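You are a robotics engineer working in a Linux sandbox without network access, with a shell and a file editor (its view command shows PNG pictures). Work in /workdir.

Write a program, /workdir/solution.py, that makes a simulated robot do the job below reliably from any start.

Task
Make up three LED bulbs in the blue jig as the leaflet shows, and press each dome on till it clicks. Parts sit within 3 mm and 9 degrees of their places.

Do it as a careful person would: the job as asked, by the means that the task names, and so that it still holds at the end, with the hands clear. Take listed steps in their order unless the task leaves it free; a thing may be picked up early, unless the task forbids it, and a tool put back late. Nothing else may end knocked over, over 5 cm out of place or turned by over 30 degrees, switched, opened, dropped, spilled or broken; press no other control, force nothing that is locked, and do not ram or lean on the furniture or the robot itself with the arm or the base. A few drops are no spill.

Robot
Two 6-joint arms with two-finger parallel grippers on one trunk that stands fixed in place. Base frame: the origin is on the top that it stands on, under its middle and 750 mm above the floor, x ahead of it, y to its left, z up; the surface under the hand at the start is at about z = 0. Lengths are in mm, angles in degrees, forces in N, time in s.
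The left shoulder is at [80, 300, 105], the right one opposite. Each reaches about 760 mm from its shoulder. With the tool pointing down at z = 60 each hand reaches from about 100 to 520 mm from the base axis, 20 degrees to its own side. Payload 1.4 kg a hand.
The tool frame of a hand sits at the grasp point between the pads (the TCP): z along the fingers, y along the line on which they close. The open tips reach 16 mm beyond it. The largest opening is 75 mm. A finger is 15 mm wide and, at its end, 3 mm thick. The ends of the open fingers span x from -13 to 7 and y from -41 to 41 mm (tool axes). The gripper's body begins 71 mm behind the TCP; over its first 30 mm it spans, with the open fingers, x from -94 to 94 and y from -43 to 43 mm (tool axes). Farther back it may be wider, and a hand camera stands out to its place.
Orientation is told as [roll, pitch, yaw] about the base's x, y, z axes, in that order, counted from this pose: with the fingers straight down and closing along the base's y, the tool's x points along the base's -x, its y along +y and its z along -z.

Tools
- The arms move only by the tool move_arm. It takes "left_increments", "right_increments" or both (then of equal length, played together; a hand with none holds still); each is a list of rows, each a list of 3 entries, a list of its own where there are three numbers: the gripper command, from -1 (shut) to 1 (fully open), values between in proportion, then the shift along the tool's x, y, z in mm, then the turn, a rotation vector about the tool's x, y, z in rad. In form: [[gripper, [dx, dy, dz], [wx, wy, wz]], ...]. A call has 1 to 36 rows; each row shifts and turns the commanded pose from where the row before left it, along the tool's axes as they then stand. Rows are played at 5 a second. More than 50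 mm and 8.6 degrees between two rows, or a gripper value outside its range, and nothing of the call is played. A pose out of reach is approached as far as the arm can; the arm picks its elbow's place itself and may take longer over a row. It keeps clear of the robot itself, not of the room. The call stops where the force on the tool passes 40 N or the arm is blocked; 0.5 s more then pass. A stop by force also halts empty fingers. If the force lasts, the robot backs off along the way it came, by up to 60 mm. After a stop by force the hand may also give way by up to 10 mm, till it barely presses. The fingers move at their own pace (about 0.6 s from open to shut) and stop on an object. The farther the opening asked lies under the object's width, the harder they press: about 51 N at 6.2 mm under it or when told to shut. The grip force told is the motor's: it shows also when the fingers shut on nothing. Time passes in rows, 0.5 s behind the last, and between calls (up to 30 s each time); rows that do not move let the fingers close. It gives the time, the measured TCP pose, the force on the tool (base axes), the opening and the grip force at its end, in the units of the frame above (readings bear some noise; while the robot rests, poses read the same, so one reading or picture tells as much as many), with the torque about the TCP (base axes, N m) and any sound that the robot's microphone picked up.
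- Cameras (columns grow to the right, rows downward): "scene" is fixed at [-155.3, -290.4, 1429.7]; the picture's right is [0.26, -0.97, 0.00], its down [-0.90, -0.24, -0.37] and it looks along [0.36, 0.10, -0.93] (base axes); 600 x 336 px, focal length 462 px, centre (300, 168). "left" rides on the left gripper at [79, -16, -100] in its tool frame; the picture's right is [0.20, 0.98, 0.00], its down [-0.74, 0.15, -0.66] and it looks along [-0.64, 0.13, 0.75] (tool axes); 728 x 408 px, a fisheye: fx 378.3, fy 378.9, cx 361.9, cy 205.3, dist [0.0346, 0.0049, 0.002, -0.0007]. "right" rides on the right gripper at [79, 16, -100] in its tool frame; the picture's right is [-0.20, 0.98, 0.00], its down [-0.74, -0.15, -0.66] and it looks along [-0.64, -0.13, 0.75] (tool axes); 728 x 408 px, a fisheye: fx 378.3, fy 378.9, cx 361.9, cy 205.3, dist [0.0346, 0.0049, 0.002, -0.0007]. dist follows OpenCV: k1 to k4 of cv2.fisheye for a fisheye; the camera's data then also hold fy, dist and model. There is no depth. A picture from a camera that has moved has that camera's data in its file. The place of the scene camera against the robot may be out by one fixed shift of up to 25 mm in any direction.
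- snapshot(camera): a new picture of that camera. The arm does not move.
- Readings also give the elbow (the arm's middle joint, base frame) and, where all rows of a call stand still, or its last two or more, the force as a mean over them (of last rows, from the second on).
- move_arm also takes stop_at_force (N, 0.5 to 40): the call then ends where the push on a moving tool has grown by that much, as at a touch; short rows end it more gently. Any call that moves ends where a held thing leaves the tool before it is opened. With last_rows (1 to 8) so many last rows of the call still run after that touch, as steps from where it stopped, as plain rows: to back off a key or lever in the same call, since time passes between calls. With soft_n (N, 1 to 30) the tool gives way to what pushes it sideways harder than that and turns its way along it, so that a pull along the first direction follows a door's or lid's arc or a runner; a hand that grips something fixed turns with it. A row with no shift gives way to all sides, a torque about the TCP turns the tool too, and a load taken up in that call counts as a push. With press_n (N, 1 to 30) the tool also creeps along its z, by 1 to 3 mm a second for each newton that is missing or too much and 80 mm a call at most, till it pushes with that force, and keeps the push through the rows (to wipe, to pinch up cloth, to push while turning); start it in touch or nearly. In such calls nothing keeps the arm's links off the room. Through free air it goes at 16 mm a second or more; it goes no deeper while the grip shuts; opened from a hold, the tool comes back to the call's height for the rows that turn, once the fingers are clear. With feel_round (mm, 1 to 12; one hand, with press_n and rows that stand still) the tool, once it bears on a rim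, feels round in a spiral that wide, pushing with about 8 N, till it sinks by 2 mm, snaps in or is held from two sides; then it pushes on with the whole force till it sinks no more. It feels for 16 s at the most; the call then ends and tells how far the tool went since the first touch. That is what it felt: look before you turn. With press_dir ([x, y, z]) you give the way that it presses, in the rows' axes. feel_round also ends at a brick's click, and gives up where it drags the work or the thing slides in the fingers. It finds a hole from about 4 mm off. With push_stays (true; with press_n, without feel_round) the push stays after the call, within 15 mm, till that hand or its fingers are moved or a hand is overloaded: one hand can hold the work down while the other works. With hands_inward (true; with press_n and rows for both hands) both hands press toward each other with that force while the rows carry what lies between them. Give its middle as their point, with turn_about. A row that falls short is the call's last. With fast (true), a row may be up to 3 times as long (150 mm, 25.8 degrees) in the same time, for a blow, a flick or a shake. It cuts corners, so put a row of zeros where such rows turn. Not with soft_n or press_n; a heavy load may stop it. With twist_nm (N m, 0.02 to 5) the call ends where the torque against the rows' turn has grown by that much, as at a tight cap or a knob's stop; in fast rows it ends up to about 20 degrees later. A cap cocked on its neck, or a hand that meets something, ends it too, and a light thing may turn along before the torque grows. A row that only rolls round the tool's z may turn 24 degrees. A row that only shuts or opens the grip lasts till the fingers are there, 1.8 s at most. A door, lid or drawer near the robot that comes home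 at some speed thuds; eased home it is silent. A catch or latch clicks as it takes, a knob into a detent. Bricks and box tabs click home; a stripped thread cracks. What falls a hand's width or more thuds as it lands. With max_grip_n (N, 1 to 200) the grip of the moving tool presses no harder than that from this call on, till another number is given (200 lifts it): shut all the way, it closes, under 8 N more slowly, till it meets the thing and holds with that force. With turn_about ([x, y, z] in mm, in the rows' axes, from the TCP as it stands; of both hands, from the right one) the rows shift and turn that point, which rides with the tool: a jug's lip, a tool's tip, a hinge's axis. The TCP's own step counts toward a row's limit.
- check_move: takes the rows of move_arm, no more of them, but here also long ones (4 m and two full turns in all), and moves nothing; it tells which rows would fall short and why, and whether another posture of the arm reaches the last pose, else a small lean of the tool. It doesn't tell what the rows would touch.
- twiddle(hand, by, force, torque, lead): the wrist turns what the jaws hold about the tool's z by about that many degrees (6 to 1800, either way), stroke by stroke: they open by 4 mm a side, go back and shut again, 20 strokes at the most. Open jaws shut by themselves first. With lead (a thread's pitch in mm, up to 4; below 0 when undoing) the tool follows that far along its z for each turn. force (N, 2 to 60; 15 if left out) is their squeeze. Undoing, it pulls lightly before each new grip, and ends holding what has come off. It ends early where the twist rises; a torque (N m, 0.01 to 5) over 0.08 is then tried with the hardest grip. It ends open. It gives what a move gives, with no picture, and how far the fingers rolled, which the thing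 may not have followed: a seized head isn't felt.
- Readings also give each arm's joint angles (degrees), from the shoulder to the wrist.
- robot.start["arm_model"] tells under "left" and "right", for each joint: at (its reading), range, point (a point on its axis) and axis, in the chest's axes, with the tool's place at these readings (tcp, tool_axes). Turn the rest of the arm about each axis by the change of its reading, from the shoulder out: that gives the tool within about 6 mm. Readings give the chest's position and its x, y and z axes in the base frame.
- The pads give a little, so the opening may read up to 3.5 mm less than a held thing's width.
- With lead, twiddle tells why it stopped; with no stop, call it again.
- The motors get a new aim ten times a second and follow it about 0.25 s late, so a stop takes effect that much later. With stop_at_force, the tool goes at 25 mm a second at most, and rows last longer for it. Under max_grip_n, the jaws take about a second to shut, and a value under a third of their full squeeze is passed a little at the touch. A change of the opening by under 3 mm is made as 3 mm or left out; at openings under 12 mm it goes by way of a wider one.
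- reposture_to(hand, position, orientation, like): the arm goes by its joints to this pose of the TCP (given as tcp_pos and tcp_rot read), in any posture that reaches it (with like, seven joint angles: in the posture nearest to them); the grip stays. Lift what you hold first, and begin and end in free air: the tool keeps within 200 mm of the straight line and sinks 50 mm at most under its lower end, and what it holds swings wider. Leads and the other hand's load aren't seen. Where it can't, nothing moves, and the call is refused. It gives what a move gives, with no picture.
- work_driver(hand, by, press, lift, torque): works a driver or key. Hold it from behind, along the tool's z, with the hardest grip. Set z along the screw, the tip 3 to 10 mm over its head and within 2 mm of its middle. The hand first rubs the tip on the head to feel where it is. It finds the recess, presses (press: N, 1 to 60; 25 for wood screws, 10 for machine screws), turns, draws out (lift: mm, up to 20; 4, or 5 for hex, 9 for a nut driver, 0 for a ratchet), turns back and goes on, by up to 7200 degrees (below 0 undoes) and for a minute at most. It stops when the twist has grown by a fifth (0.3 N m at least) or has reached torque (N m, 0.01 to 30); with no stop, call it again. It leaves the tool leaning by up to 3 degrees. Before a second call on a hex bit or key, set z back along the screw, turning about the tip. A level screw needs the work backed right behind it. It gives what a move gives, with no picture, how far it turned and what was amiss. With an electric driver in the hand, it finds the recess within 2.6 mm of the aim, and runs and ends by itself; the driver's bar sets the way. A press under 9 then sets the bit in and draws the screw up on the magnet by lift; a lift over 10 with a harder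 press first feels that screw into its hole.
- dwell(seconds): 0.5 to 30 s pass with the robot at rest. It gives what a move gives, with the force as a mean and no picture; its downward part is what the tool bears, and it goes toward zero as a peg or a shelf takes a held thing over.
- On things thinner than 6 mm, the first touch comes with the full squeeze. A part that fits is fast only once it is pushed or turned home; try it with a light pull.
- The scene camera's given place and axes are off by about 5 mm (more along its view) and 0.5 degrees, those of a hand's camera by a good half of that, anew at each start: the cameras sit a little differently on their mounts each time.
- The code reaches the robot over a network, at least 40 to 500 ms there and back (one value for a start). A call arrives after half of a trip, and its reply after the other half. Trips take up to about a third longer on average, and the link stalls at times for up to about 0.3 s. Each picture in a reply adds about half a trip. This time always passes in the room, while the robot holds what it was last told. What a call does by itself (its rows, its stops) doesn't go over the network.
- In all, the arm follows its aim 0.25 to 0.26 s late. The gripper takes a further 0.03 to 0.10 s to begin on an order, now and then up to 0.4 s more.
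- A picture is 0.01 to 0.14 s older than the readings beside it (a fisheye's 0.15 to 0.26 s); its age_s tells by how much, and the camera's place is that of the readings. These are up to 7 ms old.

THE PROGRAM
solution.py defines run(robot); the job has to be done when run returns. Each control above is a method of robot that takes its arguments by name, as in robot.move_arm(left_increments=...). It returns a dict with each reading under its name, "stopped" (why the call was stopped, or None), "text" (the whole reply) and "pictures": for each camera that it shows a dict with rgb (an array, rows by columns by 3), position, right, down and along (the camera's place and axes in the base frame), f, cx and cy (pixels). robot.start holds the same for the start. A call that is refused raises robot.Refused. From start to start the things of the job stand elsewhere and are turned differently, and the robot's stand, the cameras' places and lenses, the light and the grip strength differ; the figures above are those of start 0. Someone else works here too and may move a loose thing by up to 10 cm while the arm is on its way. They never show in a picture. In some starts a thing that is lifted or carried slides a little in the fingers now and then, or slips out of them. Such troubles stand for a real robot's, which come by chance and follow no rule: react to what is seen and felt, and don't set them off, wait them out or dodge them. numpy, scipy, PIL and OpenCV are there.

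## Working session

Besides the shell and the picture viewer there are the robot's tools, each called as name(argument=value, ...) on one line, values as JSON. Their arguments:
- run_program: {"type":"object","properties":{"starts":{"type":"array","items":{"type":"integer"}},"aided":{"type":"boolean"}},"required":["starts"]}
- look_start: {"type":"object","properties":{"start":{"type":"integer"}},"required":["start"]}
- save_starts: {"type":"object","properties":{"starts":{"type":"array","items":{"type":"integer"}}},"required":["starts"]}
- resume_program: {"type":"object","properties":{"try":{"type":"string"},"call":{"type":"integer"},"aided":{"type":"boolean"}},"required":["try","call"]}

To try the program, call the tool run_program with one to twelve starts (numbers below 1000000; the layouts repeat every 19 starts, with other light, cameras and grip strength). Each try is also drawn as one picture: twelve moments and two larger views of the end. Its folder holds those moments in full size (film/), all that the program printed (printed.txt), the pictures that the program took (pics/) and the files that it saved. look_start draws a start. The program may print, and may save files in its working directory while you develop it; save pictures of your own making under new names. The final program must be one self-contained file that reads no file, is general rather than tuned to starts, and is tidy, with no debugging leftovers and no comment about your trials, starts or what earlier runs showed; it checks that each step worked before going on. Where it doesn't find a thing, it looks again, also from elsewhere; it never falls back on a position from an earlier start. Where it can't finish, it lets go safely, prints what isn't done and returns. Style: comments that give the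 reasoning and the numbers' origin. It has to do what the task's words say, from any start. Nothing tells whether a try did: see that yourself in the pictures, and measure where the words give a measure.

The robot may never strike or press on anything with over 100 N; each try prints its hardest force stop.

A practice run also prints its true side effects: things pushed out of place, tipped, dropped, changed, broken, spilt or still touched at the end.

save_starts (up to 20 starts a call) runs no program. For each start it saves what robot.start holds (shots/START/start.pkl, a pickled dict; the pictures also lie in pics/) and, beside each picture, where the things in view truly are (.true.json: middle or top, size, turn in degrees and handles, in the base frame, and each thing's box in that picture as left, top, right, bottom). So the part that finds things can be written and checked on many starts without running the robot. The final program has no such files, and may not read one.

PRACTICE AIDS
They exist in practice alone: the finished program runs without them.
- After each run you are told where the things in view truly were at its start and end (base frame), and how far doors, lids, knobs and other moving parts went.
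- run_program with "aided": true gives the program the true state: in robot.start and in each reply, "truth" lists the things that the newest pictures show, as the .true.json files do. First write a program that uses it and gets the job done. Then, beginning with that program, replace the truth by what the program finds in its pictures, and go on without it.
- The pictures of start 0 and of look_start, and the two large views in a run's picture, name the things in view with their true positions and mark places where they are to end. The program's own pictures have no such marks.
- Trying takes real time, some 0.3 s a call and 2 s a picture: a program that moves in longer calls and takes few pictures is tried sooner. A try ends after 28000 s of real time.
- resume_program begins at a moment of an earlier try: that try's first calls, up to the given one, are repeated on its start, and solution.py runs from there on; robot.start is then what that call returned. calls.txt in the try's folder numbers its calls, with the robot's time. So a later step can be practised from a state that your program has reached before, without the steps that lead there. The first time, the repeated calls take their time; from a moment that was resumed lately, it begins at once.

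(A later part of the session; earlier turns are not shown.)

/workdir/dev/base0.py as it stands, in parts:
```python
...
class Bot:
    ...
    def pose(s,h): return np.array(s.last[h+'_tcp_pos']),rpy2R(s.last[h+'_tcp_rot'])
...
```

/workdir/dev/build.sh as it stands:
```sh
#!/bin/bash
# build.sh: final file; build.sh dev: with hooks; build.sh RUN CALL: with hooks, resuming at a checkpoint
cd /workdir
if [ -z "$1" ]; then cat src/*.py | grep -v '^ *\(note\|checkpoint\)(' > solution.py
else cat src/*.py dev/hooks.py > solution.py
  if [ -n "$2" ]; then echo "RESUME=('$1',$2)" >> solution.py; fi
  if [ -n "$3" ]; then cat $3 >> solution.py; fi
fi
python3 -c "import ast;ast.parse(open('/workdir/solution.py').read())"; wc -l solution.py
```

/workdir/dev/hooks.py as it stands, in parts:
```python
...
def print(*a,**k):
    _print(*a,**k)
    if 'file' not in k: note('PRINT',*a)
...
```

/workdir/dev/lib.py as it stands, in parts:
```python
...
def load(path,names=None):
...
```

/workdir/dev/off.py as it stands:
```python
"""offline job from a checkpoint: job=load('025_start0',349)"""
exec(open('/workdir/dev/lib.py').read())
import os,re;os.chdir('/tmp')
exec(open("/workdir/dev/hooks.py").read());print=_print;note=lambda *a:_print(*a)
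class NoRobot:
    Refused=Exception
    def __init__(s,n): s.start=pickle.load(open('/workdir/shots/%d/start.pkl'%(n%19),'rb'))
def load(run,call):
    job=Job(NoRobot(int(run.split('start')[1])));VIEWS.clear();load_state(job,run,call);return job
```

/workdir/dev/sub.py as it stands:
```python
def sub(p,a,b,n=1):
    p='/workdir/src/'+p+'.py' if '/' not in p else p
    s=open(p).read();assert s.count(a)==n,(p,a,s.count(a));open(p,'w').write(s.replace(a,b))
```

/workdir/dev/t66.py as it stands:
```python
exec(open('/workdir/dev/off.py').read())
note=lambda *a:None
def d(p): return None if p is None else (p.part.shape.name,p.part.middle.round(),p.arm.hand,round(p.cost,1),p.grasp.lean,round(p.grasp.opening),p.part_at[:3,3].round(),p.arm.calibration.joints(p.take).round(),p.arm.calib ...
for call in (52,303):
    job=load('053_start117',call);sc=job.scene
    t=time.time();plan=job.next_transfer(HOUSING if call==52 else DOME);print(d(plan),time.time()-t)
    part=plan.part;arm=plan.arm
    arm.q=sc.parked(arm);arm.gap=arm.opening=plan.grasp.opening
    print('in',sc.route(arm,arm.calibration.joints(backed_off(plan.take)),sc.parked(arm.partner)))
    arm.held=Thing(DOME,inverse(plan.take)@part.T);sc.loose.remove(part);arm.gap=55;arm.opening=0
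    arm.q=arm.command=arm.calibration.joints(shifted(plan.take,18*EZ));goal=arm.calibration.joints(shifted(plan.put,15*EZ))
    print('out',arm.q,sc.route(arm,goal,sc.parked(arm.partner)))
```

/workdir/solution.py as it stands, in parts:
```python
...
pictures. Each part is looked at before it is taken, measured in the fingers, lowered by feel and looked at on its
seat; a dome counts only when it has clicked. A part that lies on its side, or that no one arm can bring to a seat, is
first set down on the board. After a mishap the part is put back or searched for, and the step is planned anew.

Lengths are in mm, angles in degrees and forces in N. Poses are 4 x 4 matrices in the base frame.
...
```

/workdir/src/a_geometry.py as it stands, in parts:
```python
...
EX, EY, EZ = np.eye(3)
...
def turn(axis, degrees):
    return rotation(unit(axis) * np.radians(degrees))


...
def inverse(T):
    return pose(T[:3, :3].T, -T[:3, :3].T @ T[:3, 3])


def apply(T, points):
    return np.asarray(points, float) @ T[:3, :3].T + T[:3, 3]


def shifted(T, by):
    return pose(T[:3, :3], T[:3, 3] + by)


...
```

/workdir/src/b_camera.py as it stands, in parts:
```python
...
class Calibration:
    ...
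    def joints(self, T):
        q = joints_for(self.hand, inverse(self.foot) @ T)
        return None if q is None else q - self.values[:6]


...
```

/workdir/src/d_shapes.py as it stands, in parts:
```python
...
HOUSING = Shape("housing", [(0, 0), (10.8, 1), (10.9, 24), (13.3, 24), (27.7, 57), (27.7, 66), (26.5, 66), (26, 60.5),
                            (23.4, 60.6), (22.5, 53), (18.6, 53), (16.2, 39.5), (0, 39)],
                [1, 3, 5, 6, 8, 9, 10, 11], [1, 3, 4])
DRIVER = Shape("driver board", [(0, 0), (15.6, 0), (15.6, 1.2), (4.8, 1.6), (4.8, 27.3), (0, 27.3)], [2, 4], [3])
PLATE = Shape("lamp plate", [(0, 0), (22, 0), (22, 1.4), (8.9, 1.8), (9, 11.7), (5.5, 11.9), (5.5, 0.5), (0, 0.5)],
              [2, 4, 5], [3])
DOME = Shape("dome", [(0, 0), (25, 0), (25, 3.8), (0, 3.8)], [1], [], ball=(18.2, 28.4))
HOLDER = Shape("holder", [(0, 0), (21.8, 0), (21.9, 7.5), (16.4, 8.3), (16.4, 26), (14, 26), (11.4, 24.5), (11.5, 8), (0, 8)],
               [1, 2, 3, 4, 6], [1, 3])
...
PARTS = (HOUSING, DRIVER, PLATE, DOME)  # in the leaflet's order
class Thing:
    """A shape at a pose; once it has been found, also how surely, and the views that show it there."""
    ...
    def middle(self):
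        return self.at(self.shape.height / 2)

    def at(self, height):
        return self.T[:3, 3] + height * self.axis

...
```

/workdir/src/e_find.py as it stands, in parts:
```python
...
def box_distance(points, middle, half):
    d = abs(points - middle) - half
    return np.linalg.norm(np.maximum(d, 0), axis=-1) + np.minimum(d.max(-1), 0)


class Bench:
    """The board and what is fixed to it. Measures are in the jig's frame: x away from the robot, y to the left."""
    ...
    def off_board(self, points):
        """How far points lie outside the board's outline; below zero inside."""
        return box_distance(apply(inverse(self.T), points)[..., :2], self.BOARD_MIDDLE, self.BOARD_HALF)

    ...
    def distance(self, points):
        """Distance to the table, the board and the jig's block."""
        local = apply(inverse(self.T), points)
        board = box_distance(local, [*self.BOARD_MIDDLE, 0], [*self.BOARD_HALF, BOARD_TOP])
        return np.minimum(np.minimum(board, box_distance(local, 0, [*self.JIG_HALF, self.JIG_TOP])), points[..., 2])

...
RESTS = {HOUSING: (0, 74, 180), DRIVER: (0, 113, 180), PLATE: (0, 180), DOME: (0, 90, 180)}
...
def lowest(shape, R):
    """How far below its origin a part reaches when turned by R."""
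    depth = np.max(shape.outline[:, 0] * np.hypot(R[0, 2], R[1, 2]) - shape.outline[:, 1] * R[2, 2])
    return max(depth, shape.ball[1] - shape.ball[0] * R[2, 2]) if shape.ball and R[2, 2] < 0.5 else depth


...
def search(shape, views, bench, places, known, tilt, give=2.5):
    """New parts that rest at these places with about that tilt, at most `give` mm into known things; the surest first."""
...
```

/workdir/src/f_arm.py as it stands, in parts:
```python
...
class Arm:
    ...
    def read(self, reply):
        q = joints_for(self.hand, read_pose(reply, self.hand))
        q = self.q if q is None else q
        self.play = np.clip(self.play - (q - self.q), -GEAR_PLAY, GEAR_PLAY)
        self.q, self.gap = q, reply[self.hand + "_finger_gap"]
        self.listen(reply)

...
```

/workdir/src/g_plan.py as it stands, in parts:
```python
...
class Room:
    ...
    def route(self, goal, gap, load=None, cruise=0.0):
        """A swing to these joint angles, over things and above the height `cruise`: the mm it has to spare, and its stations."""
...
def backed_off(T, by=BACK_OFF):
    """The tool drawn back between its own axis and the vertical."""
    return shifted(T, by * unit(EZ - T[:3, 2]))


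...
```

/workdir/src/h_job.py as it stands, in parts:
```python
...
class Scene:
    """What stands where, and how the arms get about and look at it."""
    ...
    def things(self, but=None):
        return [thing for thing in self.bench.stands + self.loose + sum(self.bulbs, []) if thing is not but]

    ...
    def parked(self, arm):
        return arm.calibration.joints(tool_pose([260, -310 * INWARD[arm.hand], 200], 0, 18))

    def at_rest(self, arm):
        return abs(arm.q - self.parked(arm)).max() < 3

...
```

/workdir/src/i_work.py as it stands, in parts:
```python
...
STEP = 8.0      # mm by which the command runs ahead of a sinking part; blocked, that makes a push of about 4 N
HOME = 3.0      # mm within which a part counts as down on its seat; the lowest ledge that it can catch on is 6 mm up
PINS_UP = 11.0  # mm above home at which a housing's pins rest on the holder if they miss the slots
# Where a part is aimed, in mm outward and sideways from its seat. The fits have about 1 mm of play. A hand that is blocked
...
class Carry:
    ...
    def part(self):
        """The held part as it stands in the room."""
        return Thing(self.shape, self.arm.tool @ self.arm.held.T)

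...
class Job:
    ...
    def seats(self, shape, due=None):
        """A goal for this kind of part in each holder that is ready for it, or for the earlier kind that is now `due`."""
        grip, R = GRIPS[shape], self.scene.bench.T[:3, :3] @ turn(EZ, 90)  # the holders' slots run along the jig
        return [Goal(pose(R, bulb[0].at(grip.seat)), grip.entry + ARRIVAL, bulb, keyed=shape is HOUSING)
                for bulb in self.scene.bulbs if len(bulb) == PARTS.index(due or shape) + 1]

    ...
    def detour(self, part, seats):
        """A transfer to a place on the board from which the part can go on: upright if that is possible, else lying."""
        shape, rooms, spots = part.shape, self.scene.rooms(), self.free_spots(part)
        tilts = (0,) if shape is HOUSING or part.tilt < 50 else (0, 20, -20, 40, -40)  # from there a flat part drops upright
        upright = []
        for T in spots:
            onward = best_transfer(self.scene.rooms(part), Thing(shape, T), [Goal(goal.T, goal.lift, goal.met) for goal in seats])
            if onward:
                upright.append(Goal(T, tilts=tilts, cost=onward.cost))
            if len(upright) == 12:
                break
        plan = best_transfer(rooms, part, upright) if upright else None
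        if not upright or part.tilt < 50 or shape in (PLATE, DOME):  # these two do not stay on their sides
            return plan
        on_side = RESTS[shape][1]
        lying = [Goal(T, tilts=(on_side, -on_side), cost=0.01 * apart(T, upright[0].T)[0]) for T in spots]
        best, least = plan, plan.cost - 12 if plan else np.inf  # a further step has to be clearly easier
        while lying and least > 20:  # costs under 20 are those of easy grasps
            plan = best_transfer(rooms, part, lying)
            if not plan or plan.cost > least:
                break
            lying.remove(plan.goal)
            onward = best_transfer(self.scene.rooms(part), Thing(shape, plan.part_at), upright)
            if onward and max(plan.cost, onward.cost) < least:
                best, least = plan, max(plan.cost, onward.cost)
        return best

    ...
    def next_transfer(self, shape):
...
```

```bash
cd /workdir; cat > dev/t67.py <<'E'
import glob,re,collections
S=collections.defaultdict(list)
for f in sorted(glob.glob('/workdir/runs/0[345]*/log.txt')):
    n=int(f.split('/')[3][:3])
    if n<37 or n in(38,39,41,42,43,44): continue
    cur=None
    for l in open(f):
        m=re.search(r'PLAN (.*?) (left|right) \S+ lean (-?\d+) .*-> \[(.*?)\]',l)
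        if m:
            cur=None
            if float(m.group(4).split()[2])>35 and 'housing' not in m.group(1) or abs(float(m.group(4).split()[2])-40)<.01:
                cur=dict(f=f.split('/')[3],k=0,last=None,h=None,nest=True);S[(m.group(1),int(m.group(3)))].append(cur)
        elif cur is not None:
            m=re.search(r'push (\d) \d \[(.*?)\]',l)
            if m:
                if m.group(1)!=cur['last']: cur['k']+=1;cur['last']=m.group(1)
                cur['h']=float(m.group(2).split()[2])
            if 'nest' in l:
                cur['last']=None
                if l.strip().endswith('[]'): cur['nest']=False
import numpy as np
for k in sorted(S):
    L=[c for c in S[k] if c['k']]
    if L: print(k,len(L),'aims',dict(sorted(collections.Counter(c['k'] for c in L).items())),'end height %.1f +- %.1f'%(np.mean([c['h'] for c in L]),np.std([c['h'] for c in L])),'seat unseen',sum(not c['nest'] for c in L), [(c['f'],c['k'],c['h']) for c in L] if k[1]<10 and k[0]=='dome' else '')
E
python3 dev/t67.py
```

```text
('dome', -10) 13 aims {1: 11, 4: 1, 12: 1} end height 2.4 +- 0.6 seat unseen 13 [('037_start55', 1, 1.93), ('037_start60', 1, 2.4), ('049_start112', 1, 2.26), ('049_start60', 1, 2.2), ('050_start111', 4, 2.7), ('050_start73', 1, 2.26), ('051_start73', 1, 2.17), ('053_start117', 1, 2.5), ('054_start117', 1, 2.47), ('054_start117', 12, 4.23), ('054_start131', 1, 1.92), ('054_start136', 1, 2.44), ('054_start136', 1, 2.25)]
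('dome', 0) 2 aims {1: 2} end height 1.9 +- 0.1 seat unseen 0 [('037_start51', 1, 1.74), ('040_start70', 1, 2.0)]
('dome', 10) 7 aims {1: 7} end height 1.6 +- 0.4 seat unseen 0 
('dome', 20) 129 aims {1: 124, 2: 2, 3: 1, 4: 1, 5: 1} end height 1.5 +- 0.4 seat unseen 0 
('dome', 30) 5 aims {1: 4, 2: 1} end height 1.6 +- 0.2 seat unseen 0 
('driver board', 0) 2 aims {1: 2} end height 0.2 +- 0.1 seat unseen 0 
('driver board', 10) 38 aims {1: 38} end height 0.8 +- 0.9 seat unseen 0 
('driver board', 20) 57 aims {1: 57} end height 0.8 +- 0.9 seat unseen 0 
('driver board', 30) 58 aims {1: 57, 4: 1} end height 1.0 +- 0.9 seat unseen 0 
('housing', 10) 21 aims {1: 21} end height 0.9 +- 0.9 seat unseen 0 
('housing', 20) 87 aims {1: 84, 3: 1, 4: 1, 5: 1} end height 1.5 +- 1.6 seat unseen 1 
('housing', 30) 48 aims {1: 47, 4: 1} end height 1.7 +- 1.7 seat unseen 29 
('lamp plate', 10) 66 aims {1: 63, 4: 3} end height 0.2 +- 0.4 seat unseen 0 
('lamp plate', 20) 89 aims {1: 83, 2: 3, 4: 1, 7: 1, 10: 1} end height 0.4 +- 0.5 seat unseen 0 
```

```bash
cd /workdir; cat > dev/t68.py <<'E'
import glob,re,collections
H=collections.defaultdict(list)
for f in sorted(glob.glob('/workdir/runs/0[345]*/log.txt')):
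    n=int(f.split('/')[3][:3])
    if n<37: continue
    cur=None
    for l in open(f):
        m=re.search(r'PLAN (.*?) (left|right) \S+ lean (-?\d+)',l)
        if m: cur=(m.group(1),int(m.group(3))<0)
        m=re.search(r'push (\d) \d \[(.*?)\]',l)
        if m and cur and cur[0] in('dome','lamp plate'): H[cur].append(float(m.group(2).split()[2]))
for k in H: print(k,len(H[k]),sorted(h for h in H[k] if 2.2<h<9))
E
python3 dev/t68.py
```

```text
('lamp plate', False) 242 [2.45, 2.92, 4.0, 4.1, 4.3, 4.3, 4.35, 4.36, 4.4, 4.4, 4.43, 4.45, 4.51, 4.55, 4.59, 4.62, 4.64, 4.65, 4.69, 4.72, 4.73, 4.73, 4.78, 5.09, 5.16, 5.17, 5.17, 5.21, 5.25, 5.26, 5.33, 5.4, 5.41, 5.43, 5.45, 5.46, 5.47, 5.49, 5.5, 5.79, 5.86, 5.92, 6.07, 6.13, 6.16, 6.21, 6.23, 6.4]
('dome', False) 195 [2.22, 2.24, 2.25, 2.27, 2.32, 2.33, 2.36, 2.37, 2.4, 3.05, 3.17, 3.25, 3.45, 4.26, 4.45, 4.49, 4.56, 4.71, 4.83, 4.9, 4.92, 5.1, 5.2, 5.36, 5.39, 5.51, 5.51, 5.89]
('dome', True) 29 [2.25, 2.26, 2.26, 2.31, 2.4, 2.44, 2.47, 2.5, 2.7, 3.14, 3.19, 3.2, 3.36, 4.1, 4.23, 4.3, 4.4, 4.41, 5.74, 5.81, 5.94, 5.95, 6.41, 6.56]
```

```bash
cd /workdir; python3 - <<'E'
exec(open('dev/sub.py').read())
sub('i_work', '''HOME = 3.0      # mm within which a part counts as down on its seat; the lowest ledge that it can catch on is 6 mm up
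''', '''HOME = 3.6      # mm within which a part counts as down on its seat; one that has caught on a ledge stays 4 to 7 mm up
''')
sub('i_work', '''        tilts = (0,) if shape is HOUSING or part.tilt < 50''', '''        if len(seats[0].met) <= PARTS.index(shape):  # it has to wait there, so it keeps off the bulbs that will grow meanwhile
            spots = [T for T in spots if all(np.linalg.norm(T[:2, 3] - seat.T[:2, 3]) > 120 for seat in seats)]
        tilts = (0,) if shape is HOUSING or part.tilt < 50''')
E
python3 dev/t66.py | head -3; grep -n "HOME" src/*.py | cut -c1-170
```

```text
('dome', array([ 175., -260.,   36.]), 'right', np.float64(18.0), -10, 74, array([387., -35.,  12.]), array([  4., -11., 137.,  64.,  85.,  18.]), array([28., 35., 81., 64., 79., 87.])) 3.7920007705688477
in (np.float64(2.0), [array([ -3.8 , -19.02, 101.98,  79.52,  88.69,  -4.71]), array([  3.77, -13.19, 111.08,  74.07,  84.98,  17.32]), array([  3.77, -13.19, 129.08,  74.07,  84.98,  17.32])])
out [  4.26 -12.51 134.17  68.27  84.89  17.81] (np.float64(0.4916813310704242), [array([  4.29, -15.21, 119.99,  85.14,  84.89,  17.84]), array([27.74, 28.13, 79.02, 67.54, 79.13, 86.72]), array([27.74, 34.13, 79.02, 67.54, 79.13, 86.72])])
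src/i_work.py:8:HOME = 3.6      # mm within which a part counts as down on its seat; one that has caught on a ledge stays 4 to 7 mm up
src/i_work.py:117:                if height > self.grip.entry + 5 and height - aim > HOME or apart(home, self.part().T)[0] > height + 8:
src/i_work.py:119:                if height < (PINS_UP / 2 if pinned else HOME):
src/i_work.py:123:                if height - aim < HOME or in_holder and before - height > 1.2:  # a cap binds a little in its holder, yet sinks
```

```bash
cd /workdir; cat > dev/t69.py <<'E'
"""planner-only simulation on random layouts: t69.py first last"""
import os
os.environ['OMP_NUM_THREADS']=os.environ['OPENBLAS_NUM_THREADS']='1'
exec(open('/workdir/dev/lib.py').read())
note = lambda *a: None
from multiprocessing import Pool
class R:
    start = pickle.load(open('/workdir/shots/0/start.pkl', 'rb'))
Scene.find_pins = lambda s, h: True
Scene.confirm = lambda s, p: True
def layout(k):
    rng = np.random.default_rng(k)
    jig = (rng.choice([264, 314]), rng.choice([-190, -190, -140, -90, -90, -40, 10]))
    job = Job(R); sc = job.scene
    sc.bench = b = Bench([Thing(HOLDER, pose(p=[jig[0], jig[1] + y, 32])) for y in (95, 0, -95)])
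    sc.bulbs = [[h] for h in b.holders]
    for a in sc.arms: a.q = a.command = sc.parked(a)
    sc.loose = [Thing(PLATE, pose(p=p.at(8))) for p in b.pedestals]
    for shape, ys in ((HOUSING, (-30, 440)), (DRIVER, (-50, 440)), (DOME, (-440, -10))):
        for n in range(3):
            while True:
                lying = shape is not DOME and n == 0 and rng.random() < 0.2
                p = np.array([jig[0] + rng.uniform(-108, 190), jig[1] + rng.uniform(*ys), 12.])
                Rm = turn(EZ, rng.uniform(0, 360))
                if lying:
                    p[1:] = jig[1] + rng.uniform(475, 500), 0; p[0] = jig[0] + rng.uniform(-90, 110)
                    Rm = Rm @ turn(EY, RESTS[shape][1]); p[2] = lowest(shape, Rm); p[:2] -= shape.height / 2 * Rm[:2, 2]
                t = Thing(shape, pose(Rm, p)); skin = apply(t.T, shape.skin)
                if lying and b.off_board(skin).min() < 0: continue
                if box_distance(apply(inverse(b.T), skin)[:, :2], 0, b.JIG_HALF).min() < 15: continue
                if min(o.distance(skin).min() for o in sc.things()) < 18: continue
                sc.loose.append(t); break
    return job, jig
def case(k):
    job, jig = layout(k); sc = job.scene; log = []; steps = 0; t0 = time.time()
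    def go(arm, q, what):
        if not sc.at_rest(arm.partner): go(arm.partner, sc.parked(arm.partner), 'park')
        s, _ = sc.route(arm, q, arm.partner.q)
        if s < -8: log.append('%s %s slack %.0f' % (arm.hand, what, s))
        arm.q = arm.command = q
    def go_park(arm):
        s, _ = sc.route(arm, sc.parked(arm), arm.partner.q)
        if s < -8: log.append('%s park slack %.0f' % (arm.hand, s))
        arm.q = arm.command = sc.parked(arm)
    for shape in PARTS:
        for n in range(15):
            if not job.seats(shape): break
            try: plan = job.next_transfer(shape)
            except Mishap as m:
                return k, jig, 'FAIL', str(m), [(p.middle.round().tolist(), round(p.tilt)) for p in sc.loose if p.shape is shape], log
            arm, part = plan.arm, plan.part; steps += 1
            what = '%s %s t%d -> %s' % (part.shape.name[:3], part.middle.round().astype(int).tolist(), part.tilt, plan.part_at[:3, 3].round().astype(int).tolist())
            if plan.cost > 24: log.append('cost %.0f lean %d %s' % (plan.cost, plan.grasp.lean, what))
            if not sc.at_rest(arm.partner): go_park(arm.partner)
            arm.opening = plan.grasp.opening
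            go(arm, arm.calibration.joints(backed_off(plan.take)), 'to ' + what)
            arm.held = Thing(part.shape, inverse(plan.take) @ part.T); sc.loose.remove(part); arm.gap = plan.grasp.width; arm.opening = 0
            arm.q = arm.command = arm.joints(shifted(plan.take, 18 * EZ))
            go(arm, arm.joints(shifted(plan.put, plan.goal.lift * EZ)), 'with ' + what)
            arm.held = None; arm.gap = arm.opening = plan.grasp.opening
            arm.q = arm.command = arm.joints(backed_off(plan.put))
            new = Thing(part.shape, plan.part_at)
            if 1 < new.tilt < 50: new = Thing(part.shape, pose(p=[*new.middle[:2], 12]))
            (plan.goal.met if plan.goal.met else sc.loose).append(new)
        else:
            return k, jig, 'LOOP', shape.name, log
    return k, jig, 'ok', steps, round(time.time() - t0), log
if __name__ == '__main__':
    with Pool(2) as P:
        for r in P.imap_unordered(case, range(int(sys.argv[1]), int(sys.argv[2]))):
            print(r[0], int(r[1][0]), int(r[1][1]), *r[2:], flush=True)
E
timeout 3000 python3 dev/t69.py 0 100 > /tmp/t69.txt 2>&1; sort -n /tmp/t69.txt | grep -v '\[\]$' | cut -c1-330; grep -c ok /tmp/t69.txt
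```

```text
Still running in the background as job /tmp/bash_jobs.1000/4993a53589ad (pid 4718).
```

```bash
cat /tmp/bash_jobs.1000/4993a53589ad/stdout
```

```text
0 314 -90 ok 13 14 ['cost 25 lean 90 dri [397, 389, 10] t112 -> [437, -82, 22]']
6 264 -90 ok 14 205 ['cost 24 lean -10 hou [159, 340, 45] t0 -> [264, 5, 40]']
10 314 10 ok 12 6 ['cost 25 lean -10 dom [399, -70, 35] t0 -> [314, 105, 100]']
12 314 -190 ok 15 78 ['left with hou [488, 214, 45] t0 -> [239, -190, 12] slack -9']
14 264 -40 ok 14 127 ['cost 25 lean 30 hou [175, 234, 45] t0 -> [264, -135, 40]', 'right to hou [175, 234, 45] t0 -> [264, -135, 40] slack -13']
35 264 -140 ok 14 37 ['cost 24 lean -120 dri [194, 349, 10] t112 -> [346, 98, 27]']
37 264 -90 ok 14 112 ['cost 39 lean -10 dri [162, 273, 26] t0 -> [264, 5, 80]']
38 264 -90 ok 14 23 ['cost 29 lean -20 dom [157, -314, 35] t0 -> [389, -140, 12]']
45 314 -90 ok 15 40 ['left with hou [493, 100, 45] t0 -> [239, -190, 12] slack -9']
55 314 -40 ok 13 189 ['cost 34 lean -80 dri [259, 450, 10] t112 -> [439, 69, 22]']
77 264 -40 ok 12 10 ['cost 38 lean -10 dri [166, 308, 26] t0 -> [264, 55, 80]']
81 264 -90 ok 12 6 ['cost 41 lean -10 dri [166, 310, 26] t0 -> [264, 5, 80]']
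82 314 10 ok 13 78 ['cost 33 lean -80 dri [276, 496, 10] t112 -> [230, 110, 22]']
85 314 -190 ok 14 20 ['cost 33 lean -80 dri [284, 306, 10] t112 -> [403, -32, 22]']
91 314 -190 ok 13 15 ['left with hou [455, 196, 45] t0 -> [239, -190, 12] slack -9']
92 264 -90 ok 13 17 ['cost 25 lean -10 dom [171, -293, 35] t0 -> [264, 5, 100]']
94 264 -190 ok 14 62 ['cost 25 lean 30 hou [397, 190, 45] t0 -> [264, -190, 40]']
95 264 -90 ok 12 12 ['left to dom [171, -228, 35] t0 -> [264, 5, 100] slack -16']
97 264 -90 ok 12 7 ['cost 27 lean -10 hou [173, 325, 45] t0 -> [264, 5, 40]']
99 314 -90 ok 13 14 ['cost 29 lean 30 hou [471, 84, 45] t0 -> [314, -185, 40]', 'cost 27 lean 90 dri [280, 388, 10] t112 -> [475, -82, 22]']
100
```

```bash
cd /workdir; python3 - <<'E'
exec(open('dev/sub.py').read())
sub('a_geometry', '''seat; a dome counts only when it has clicked. A part that lies on its side, or that no one arm can bring to a seat, is
first set down on the board. After a mishap the part is put back or searched for, and the step is planned anew.
''', '''seat; a dome counts only when it has clicked. A part that lies on its side, that no one arm can bring to a seat, or that
the bulbs would hem in is first set down elsewhere on the board. After a mishap the part is put back or searched for,
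and the step is planned anew.
''')
E
dev/build.sh; python3 dev/lint.py; diff old/v052/solution.py solution.py; mkdir -p old/v055; cp solution.py old/v055/; cp -r src old/v055/; md5sum solution.py; awk 'length>130' solution.py | wc -l
```

```text
1914 solution.py
unused def run
[]
6,7c6,8
< seat; a dome counts only when it has clicked. A part that lies on its side, or that no one arm can bring to a seat, is
< first set down on the board. After a mishap the part is put back or searched for, and the step is planned anew.
---
> seat; a dome counts only when it has clicked. A part that lies on its side, that no one arm can bring to a seat, or that
> the bulbs would hem in is first set down elsewhere on the board. After a mishap the part is put back or searched for,
> and the step is planned anew.
854a856,862
>     def hemmed_in(self, points):
>         """Which points lie between an arm's base and a holder where a housing would leave the hand under 5 mm of room."""
>         def nearest(posts):
>             return np.min([np.linalg.norm((points - post)[..., :2], axis=-1) for post in posts], 0)
> 
>         return nearest(map(arm_base, HANDS)) + nearest(holder.middle for holder in self.holders) < 225
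> 
1223a1232,1236
>     def lifts(self, q):
>         """The joint turns with which a swing may leave q or come to it; out of a narrow place only straight up is free."""
>         above = [self.arm.calibration.joints(shifted(self.arm.calibration.tool(q), up * EZ)) for up in (40, 70)]
>         return LIFTS + [higher - q for higher in above if higher is not None]
> 
1230c1243
<         for up, down in sorted(product(LIFTS, repeat=2), key=lambda pair: np.abs(pair).sum()):
---
>         for up, down in sorted(product(self.lifts(start), self.lifts(goal)), key=lambda pair: np.abs(pair).sum()):
1550c1563
< HOME = 3.0      # mm within which a part counts as down on its seat; the lowest ledge that it can catch on is 6 mm up
---
> HOME = 3.6      # mm within which a part counts as down on its seat; one that has caught on a ledge stays 4 to 7 mm up
1744,1746c1757,1759
<     def seats(self, shape):
<         """A goal for each holder that is ready for this kind of part. The holders' slots run along the jig."""
<         grip, R = GRIPS[shape], self.scene.bench.T[:3, :3] @ turn(EZ, 90)
---
>     def seats(self, shape, due=None):
>         """A goal for this kind of part in each holder that is ready for it, or for the earlier kind that is now `due`."""
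>         grip, R = GRIPS[shape], self.scene.bench.T[:3, :3] @ turn(EZ, 90)  # the holders' slots run along the jig
1748c1761
<                 for bulb in self.scene.bulbs if len(bulb) == PARTS.index(shape) + 1]
---
>                 for bulb in self.scene.bulbs if len(bulb) == PARTS.index(due or shape) + 1]
1756c1769
<         spots = spots[(room > 50) & (bench.distance(spots + 60 * EZ) > 45) & elsewhere]
---
>         spots = spots[(room > 50) & (bench.distance(spots + 60 * EZ) > 45) & elsewhere & ~bench.hemmed_in(spots)]
1761a1775,1776
>         if len(seats[0].met) <= PARTS.index(shape):  # it has to wait there, so it keeps off the bulbs that will grow meanwhile
>             spots = [T for T in spots if all(np.linalg.norm(T[:2, 3] - seat.T[:2, 3]) > 120 for seat in seats)]
1795,1798c1810,1815
<         # Before them goes what lies beside a holder, where the next part seated would hem it in.
<         urgent = [part for part in parts
<                   if part.tilt > 50 and any(np.linalg.norm(part.middle - seat.T[:3, 3]) < 110 for seat in seats)]
<         for way, candidates in ((self.detour, urgent), (self.direct, parts), (self.detour, parts)):
---
>         # Before them goes what the next part seated would hem in. The housings would do that to parts of any kind.
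>         urgent = [part for part in parts if scene.bench.hemmed_in(part.middle)
>                   or part.tilt > 50 and any(np.linalg.norm(part.middle - seat.T[:3, 3]) < 110 for seat in seats)]
>         early = [part for part in scene.loose if shape is HOUSING and part not in parts and scene.bench.hemmed_in(part.middle)]
>         for way, candidates in ((self.detour, early), (self.direct, urgent), (self.detour, urgent),
>                                 (self.direct, parts), (self.detour, parts)):
1800c1817
<                 plan = way(part, seats)
---
>                 plan = way(part, self.seats(part.shape, shape))
5380596d08572805cdaafdff5c92f004  solution.py
0
```

run_program(starts=[137,138,139,140,141,142,155])

```text
start 137: the program ran to its end; ended at 781 s after 371 calls; force stops 0; side effects: none; picture: runs/055_start137/film.png
truly, at the start (base frame, mm): bulb housing middle [211.0, 81.0, 45.0], turned 84.0 degrees; green driver board middle [401.0, -36.0, 26.0], turned 97.0 degrees; yellow-dotted lamp plate middle [304.0, -400.0, 26.0], turned -90.0 degrees; bulb housing middle [478.0, 124.0, 45.0], turned -172.0 degrees; green driver board middle [429.0, 51.0, 26.0], turned 167.0 degrees; yellow-dotted lamp plate middle [304.0, -475.0, 26.0], turned -90.0 degrees; bulb housing middle [330.0, 246.0, 45.0], turned 91.0 degrees; green driver board middle [481.0, 194.0, 26.0], turned 175.0 degrees; yellow-dotted lamp plate middle [304.0, -550.0, 26.0], turned -90.0 degrees; opal dome middle [425.0, -330.0, 35.0], turned 152.0 degrees; opal dome middle [447.0, -463.0, 35.0], turned 104.0 degrees; opal dome middle [444.0, -582.0, 35.0], turned -72.0 degrees; blue bulb jig middle [314.0, -190.0, 35.0], turned -90.0 degrees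; bulb job board middle [359.0, -190.0, 19.0], turned -90.0 degrees; new armature middle [219.0, -910.0, 78.0], turned -90.0 degrees; wooden armature block middle [219.0, -910.0, 12.0], turned -90.0 degrees
truly, at the end (base frame, mm): bulb housing middle [314.0, -190.0, 73.0], turned 91.0 degrees; green driver board middle [315.0, -190.0, 94.0], turned 114.0 degrees; yellow-dotted lamp plate middle [314.0, -95.0, 99.0], turned -38.0 degrees; bulb housing middle [314.0, -285.0, 73.0], turned -87.0 degrees; green driver board middle [314.0, -285.0, 94.0], turned 135.0 degrees; yellow-dotted lamp plate middle [314.0, -285.0, 99.0], turned -68.0 degrees; bulb housing middle [314.0, -95.0, 73.0], turned 88.0 degrees; green driver board middle [314.0, -95.0, 94.0], turned 132.0 degrees; yellow-dotted lamp plate middle [314.0, -190.0, 99.0], turned -31.0 degrees; opal dome middle [314.0, -95.0, 123.0], turned 138.0 degrees; opal dome middle [314.0, -190.0, 123.0], turned 149.0 degrees; opal dome middle [314.0, -285.0, 123.0], turned -25.0 degrees; blue bulb jig middle [314.0, -190.0, 35.0], turned -90.0 degrees; bulb job board middle [359.0, -190.0, 19.0], turned -90.0 degrees; bulb leaflet middle [629.0, -186.0, 133.0], turned -91.0 degrees
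Setback: the housing is not where it was

start 138: the program ran to its end; ended at 978 s after 394 calls; force stops 0; side effects: none; picture: runs/055_start138/film.png
truly, at the start (base frame, mm): bulb housing middle [229.0, 103.0, 45.0], turned 122.0 degrees; green driver board middle [432.0, -8.0, 26.0], turned 177.0 degrees; yellow-dotted lamp plate middle [304.0, -300.0, 26.0], turned -90.0 degrees; bulb housing middle [398.0, 394.0, 20.0], turned 23.0 degrees; green driver board middle [495.0, 142.0, 26.0], turned -178.0 degrees; yellow-dotted lamp plate middle [304.0, -375.0, 26.0], turned -90.0 degrees; bulb housing middle [261.0, 334.0, 45.0], turned 179.0 degrees; green driver board middle [339.0, 273.0, 26.0], turned 139.0 degrees; yellow-dotted lamp plate middle [304.0, -450.0, 26.0], turned -90.0 degrees; opal dome middle [437.0, -206.0, 35.0], turned -43.0 degrees; opal dome middle [288.0, -546.0, 30.0], turned -177.0 degrees; opal dome middle [430.0, -380.0, 35.0], turned -29.0 degrees; bulb job board middle [359.0, -90.0, 19.0], turned -90.0 degrees; blue bulb jig middle [314.0, -90.0, 35.0], turned -90.0 degrees; bulb leaflet middle [625.0, -43.0, 133.0], turned -90.0 degrees
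truly, at the end (base frame, mm): bulb housing middle [314.0, -185.0, 73.0], turned 93.0 degrees; bulb housing middle [314.0, -90.0, 73.0], turned -91.0 degrees; bulb housing middle [314.0, 5.0, 73.0], turned 91.0 degrees; opal dome middle [314.0, -185.0, 123.0], turned -57.0 degrees; opal dome middle [314.0, 5.0, 123.0], turned -27.0 degrees; opal dome middle [314.0, -90.0, 123.0], turned 32.0 degrees; blue bulb jig middle [314.0, -90.0, 35.0], turned -90.0 degrees; bulb job board middle [359.0, -90.0, 19.0], turned -90.0 degrees

start 139: the program ran to its end; ended at 839 s after 398 calls; force stops 0; side effects: none; picture: runs/055_start139/film.png
truly, at the start (base frame, mm): bulb housing middle [234.0, 38.0, 45.0], turned 91.0 degrees; green driver board middle [465.0, -236.0, 26.0], turned -112.0 degrees; yellow-dotted lamp plate middle [304.0, -400.0, 26.0], turned -90.0 degrees; bulb housing middle [458.0, 221.0, 45.0], turned -110.0 degrees; green driver board middle [430.0, 79.0, 26.0], turned 86.0 degrees; yellow-dotted lamp plate middle [304.0, -475.0, 26.0], turned -90.0 degrees; bulb housing middle [306.0, 265.0, 33.0], turned 53.0 degrees; green driver board middle [458.0, 134.0, 26.0], turned -149.0 degrees; yellow-dotted lamp plate middle [304.0, -550.0, 26.0], turned -90.0 degrees; opal dome middle [420.0, -343.0, 35.0], turned -151.0 degrees; opal dome middle [325.0, -645.0, 30.0], turned 126.0 degrees; opal dome middle [218.0, -504.0, 35.0], turned 39.0 degrees; bulb job board middle [359.0, -190.0, 19.0], turned -90.0 degrees; blue bulb jig middle [314.0, -190.0, 35.0], turned -90.0 degrees; bulb leaflet middle [626.0, -201.0, 133.0], turned -91.0 degrees
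truly, at the end (base frame, mm): bulb housing middle [314.0, -190.0, 73.0], turned 92.0 degrees; green driver board middle [314.0, -286.0, 94.0], turned -157.0 degrees; yellow-dotted lamp plate middle [314.0, -189.0, 99.0], turned -36.0 degrees; bulb housing middle [314.0, -285.0, 73.0], turned -90.0 degrees; green driver board middle [314.0, -190.0, 94.0], turned 71.0 degrees; yellow-dotted lamp plate middle [314.0, -95.0, 99.0], turned -42.0 degrees; bulb housing middle [314.0, -95.0, 73.0], turned 88.0 degrees; green driver board middle [314.0, -95.0, 94.0], turned 173.0 degrees; yellow-dotted lamp plate middle [314.0, -286.0, 99.0], turned -45.0 degrees; opal dome middle [314.0, -285.0, 123.0], turned -166.0 degrees; opal dome middle [314.0, -95.0, 123.0], turned -131.0 degrees; opal dome middle [314.0, -190.0, 123.0], turned 107.0 degrees; blue bulb jig middle [314.0, -190.0, 35.0], turned -90.0 degrees; bulb job board middle [359.0, -190.0, 19.0], turned -90.0 degrees; bulb leaflet middle [626.0, -201.0, 133.0], turned -91.0 degrees

start 140: the program ran to its end; ended at 699 s after 331 calls; force stops 0; side effects: none; picture: runs/055_start140/film.png
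truly, at the start (base frame, mm): bulb housing middle [220.0, -47.0, 45.0], turned -158.0 degrees; green driver board middle [458.0, -21.0, 26.0], turned -16.0 degrees; yellow-dotted lamp plate middle [304.0, -400.0, 26.0], turned -90.0 degrees; bulb housing middle [216.0, 38.0, 45.0], turned 100.0 degrees; green driver board middle [440.0, 230.0, 26.0], turned 119.0 degrees; yellow-dotted lamp plate middle [304.0, -475.0, 26.0], turned -90.0 degrees; bulb housing middle [221.0, 183.0, 45.0], turned 55.0 degrees; green driver board middle [378.0, 170.0, 26.0], turned -99.0 degrees; yellow-dotted lamp plate middle [304.0, -550.0, 26.0], turned -90.0 degrees; opal dome middle [444.0, -276.0, 35.0], turned -133.0 degrees; opal dome middle [503.0, -545.0, 35.0], turned 113.0 degrees; opal dome middle [211.0, -531.0, 35.0], turned -29.0 degrees; blue bulb jig middle [314.0, -190.0, 35.0], turned -90.0 degrees; bulb job board middle [359.0, -190.0, 19.0], turned -90.0 degrees; new armature middle [219.0, -910.0, 78.0], turned -90.0 degrees; wooden armature block middle [219.0, -910.0, 12.0], turned -90.0 degrees
truly, at the end (base frame, mm): bulb housing middle [314.0, -285.0, 73.0], turned 93.0 degrees; green driver board middle [314.0, -190.0, 94.0], turned -65.0 degrees; yellow-dotted lamp plate middle [314.0, -94.0, 99.0], turned -40.0 degrees; bulb housing middle [314.0, -190.0, 73.0], turned 89.0 degrees; green driver board middle [314.0, -95.0, 94.0], turned 79.0 degrees; yellow-dotted lamp plate middle [313.0, -190.0, 99.0], turned -51.0 degrees; bulb housing middle [314.0, -95.0, 73.0], turned 94.0 degrees; yellow-dotted lamp plate middle [314.0, -286.0, 99.0], turned -43.0 degrees; opal dome middle [314.0, -190.0, 123.0], turned -162.0 degrees; opal dome middle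 [314.0, -285.0, 123.0], turned 143.0 degrees; opal dome middle [314.0, -95.0, 123.0], turned 62.0 degrees; blue bulb jig middle [314.0, -190.0, 35.0], turned -90.0 degrees; bulb job board middle [359.0, -190.0, 19.0], turned -90.0 degrees; bulb leaflet middle [626.0, -142.0, 133.0], turned -89.0 degrees

start 141: the program ran to its end; ended at 1274 s after 540 calls; force stops 0; side effects: none; picture: runs/055_start141/film.png
truly, at the start (base frame, mm): bulb housing middle [388.0, 155.0, 45.0], turned -169.0 degrees; green driver board middle [415.0, -19.0, 26.0], turned 165.0 degrees; yellow-dotted lamp plate middle [304.0, -400.0, 26.0], turned -90.0 degrees; bulb housing middle [474.0, 119.0, 45.0], turned -157.0 degrees; green driver board middle [423.0, 46.0, 26.0], turned -82.0 degrees; yellow-dotted lamp plate middle [304.0, -475.0, 26.0], turned -90.0 degrees; bulb housing middle [268.0, 77.0, 45.0], turned 132.0 degrees; green driver board middle [316.0, 264.0, 19.0], turned 138.0 degrees; yellow-dotted lamp plate middle [304.0, -550.0, 26.0], turned -90.0 degrees; opal dome middle [417.0, -202.0, 35.0], turned 1.0 degrees; opal dome middle [366.0, -650.0, 29.0], turned -95.0 degrees; opal dome middle [487.0, -602.0, 35.0], turned 57.0 degrees; blue bulb jig middle [314.0, -190.0, 35.0], turned -90.0 degrees; bulb job board middle [359.0, -190.0, 19.0], turned -90.0 degrees; new armature middle [219.0, -910.0, 78.0], turned -90.0 degrees; wooden armature block middle [219.0, -910.0, 12.0], turned -90.0 degrees
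truly, at the end (base frame, mm): bulb housing middle [314.0, -95.0, 73.0], turned 92.0 degrees; green driver board middle [314.0, -190.0, 94.0], turned -180.0 degrees; bulb housing middle [314.0, -285.0, 73.0], turned 91.0 degrees; bulb housing middle [314.0, -190.0, 73.0], turned 89.0 degrees; green driver board middle [315.0, -94.0, 94.0], turned 117.0 degrees; yellow-dotted lamp plate middle [314.0, -190.0, 99.0], turned -32.0 degrees; opal dome middle [314.0, -190.0, 123.0], turned -75.0 degrees; opal dome middle [314.0, -95.0, 123.0], turned 15.0 degrees; opal dome middle [314.0, -285.0, 123.0], turned 101.0 degrees; blue bulb jig middle [314.0, -190.0, 35.0], turned -90.0 degrees; bulb job board middle [359.0, -190.0, 19.0], turned -90.0 degrees; bulb leaflet middle [630.0, -205.0, 133.0], turned -89.0 degrees
Setback: the driver board is not where it was

start 142: the program ran to its end; ended at 769 s after 368 calls; force stops 0; side effects: none; picture: runs/055_start142/film.png
truly, at the start (base frame, mm): bulb housing middle [345.0, 369.0, 45.0], turned 104.0 degrees; green driver board middle [423.0, 105.0, 26.0], turned -110.0 degrees; yellow-dotted lamp plate middle [304.0, -250.0, 26.0], turned -90.0 degrees; bulb housing middle [234.0, 139.0, 45.0], turned 0.0 degrees; green driver board middle [238.0, -36.0, 26.0], turned 163.0 degrees; yellow-dotted lamp plate middle [304.0, -325.0, 26.0], turned -90.0 degrees; bulb housing middle [466.0, 337.0, 45.0], turned 89.0 degrees; green driver board middle [505.0, 204.0, 26.0], turned -96.0 degrees; yellow-dotted lamp plate middle [304.0, -400.0, 26.0], turned -90.0 degrees; opal dome middle [433.0, -171.0, 35.0], turned 33.0 degrees; opal dome middle [341.0, -493.0, 31.0], turned 50.0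 degrees; opal dome middle [506.0, -326.0, 35.0], turned 81.0 degrees; bulb job board middle [359.0, -40.0, 19.0], turned -90.0 degrees; blue bulb jig middle [314.0, -40.0, 35.0], turned -90.0 degrees; bulb leaflet middle [621.0, -40.0, 133.0], turned -90.0 degrees
truly, at the end (base frame, mm): bulb housing middle [314.0, 55.0, 73.0], turned 93.0 degrees; yellow-dotted lamp plate middle [314.0, 56.0, 99.0], turned -67.0 degrees; bulb housing middle [314.0, -135.0, 73.0], turned -89.0 degrees; bulb housing middle [314.0, -40.0, 73.0], turned 91.0 degrees; opal dome middle [314.0, -40.0, 123.0], turned 48.0 degrees; opal dome middle [314.0, 55.0, 123.0], turned 157.0 degrees; opal dome middle [314.0, -135.0, 123.0], turned 110.0 degrees; blue bulb jig middle [314.0, -40.0, 35.0], turned -90.0 degrees; bulb job board middle [359.0, -40.0, 19.0], turned -90.0 degrees
Setback: the driver board is not where it was

start 155: the program ran to its end; ended at 793 s after 353 calls; force stops 0; side effects: none; picture: runs/055_start155/film.png
truly, at the start (base frame, mm): bulb housing middle [158.0, 211.0, 45.0], turned -121.0 degrees; green driver board middle [419.0, -99.0, 26.0], turned 95.0 degrees; yellow-dotted lamp plate middle [254.0, -350.0, 26.0], turned -90.0 degrees; bulb housing middle [174.0, -125.0, 45.0], turned -150.0 degrees; green driver board middle [337.0, 275.0, 26.0], turned -155.0 degrees; yellow-dotted lamp plate middle [254.0, -425.0, 26.0], turned -90.0 degrees; bulb housing middle [198.0, 71.0, 45.0], turned 26.0 degrees; green driver board middle [430.0, 257.0, 26.0], turned -61.0 degrees; yellow-dotted lamp plate middle [254.0, -500.0, 26.0], turned -90.0 degrees; opal dome middle [399.0, -280.0, 35.0], turned 132.0 degrees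; opal dome middle [159.0, -385.0, 35.0], turned 65.0 degrees; opal dome middle [175.0, -262.0, 35.0], turned -10.0 degrees; bulb job board middle [309.0, -140.0, 19.0], turned -90.0 degrees; blue bulb jig middle [264.0, -140.0, 35.0], turned -90.0 degrees; bulb leaflet middle [577.0, -145.0, 133.0], turned -91.0 degrees
truly, at the end (base frame, mm): bulb housing middle [264.0, -235.0, 73.0], turned 92.0 degrees; green driver board middle [265.0, -235.0, 94.0], turned 54.0 degrees; yellow-dotted lamp plate middle [265.0, -235.0, 99.0], turned -51.0 degrees; bulb housing middle [264.0, -45.0, 73.0], turned -89.0 degrees; green driver board middle [264.0, -44.0, 94.0], turned 146.0 degrees; yellow-dotted lamp plate middle [264.0, -140.0, 99.0], turned -34.0 degrees; bulb housing middle [264.0, -140.0, 73.0], turned -92.0 degrees; green driver board middle [264.0, -139.0, 94.0], turned -123.0 degrees; yellow-dotted lamp plate middle [264.0, -44.0, 99.0], turned -1.0 degrees; opal dome middle [264.0, -235.0, 123.0], turned 118.0 degrees; opal dome middle [264.0, -45.0, 123.0], turned -54.0 degrees; opal dome middle [264.0, -140.0, 123.0], turned -99.0 degrees; blue bulb jig middle [264.0, -140.0, 35.0], turned -90.0 degrees; bulb job board middle [309.0, -140.0, 19.0], turned -90.0 degrees; bulb leaflet middle [577.0, -145.0, 133.0], turned -91.0 degrees
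```

```bash
cd /workdir && md5sum solution.py && ls runs | tail -20
```

```text
5380596d08572805cdaafdff5c92f004  solution.py
053_start124
053_start125
053_start126
053_start127
053_start128
054_start117
054_start129
054_start130
054_start131
054_start132
054_start133
054_start134
054_start136
055_start137
055_start138
055_start139
055_start140
055_start141
055_start142
055_start155
```

```bash
cd /workdir; cat runs/055_start141/printed.txt | head -40; ls runs/055_start141; ls runs/055_start141/pics | wc -l
```

```text
Setback: the driver board is not where it was
calls.txt
film
film.png
pics
printed.txt
solution.py
276
```

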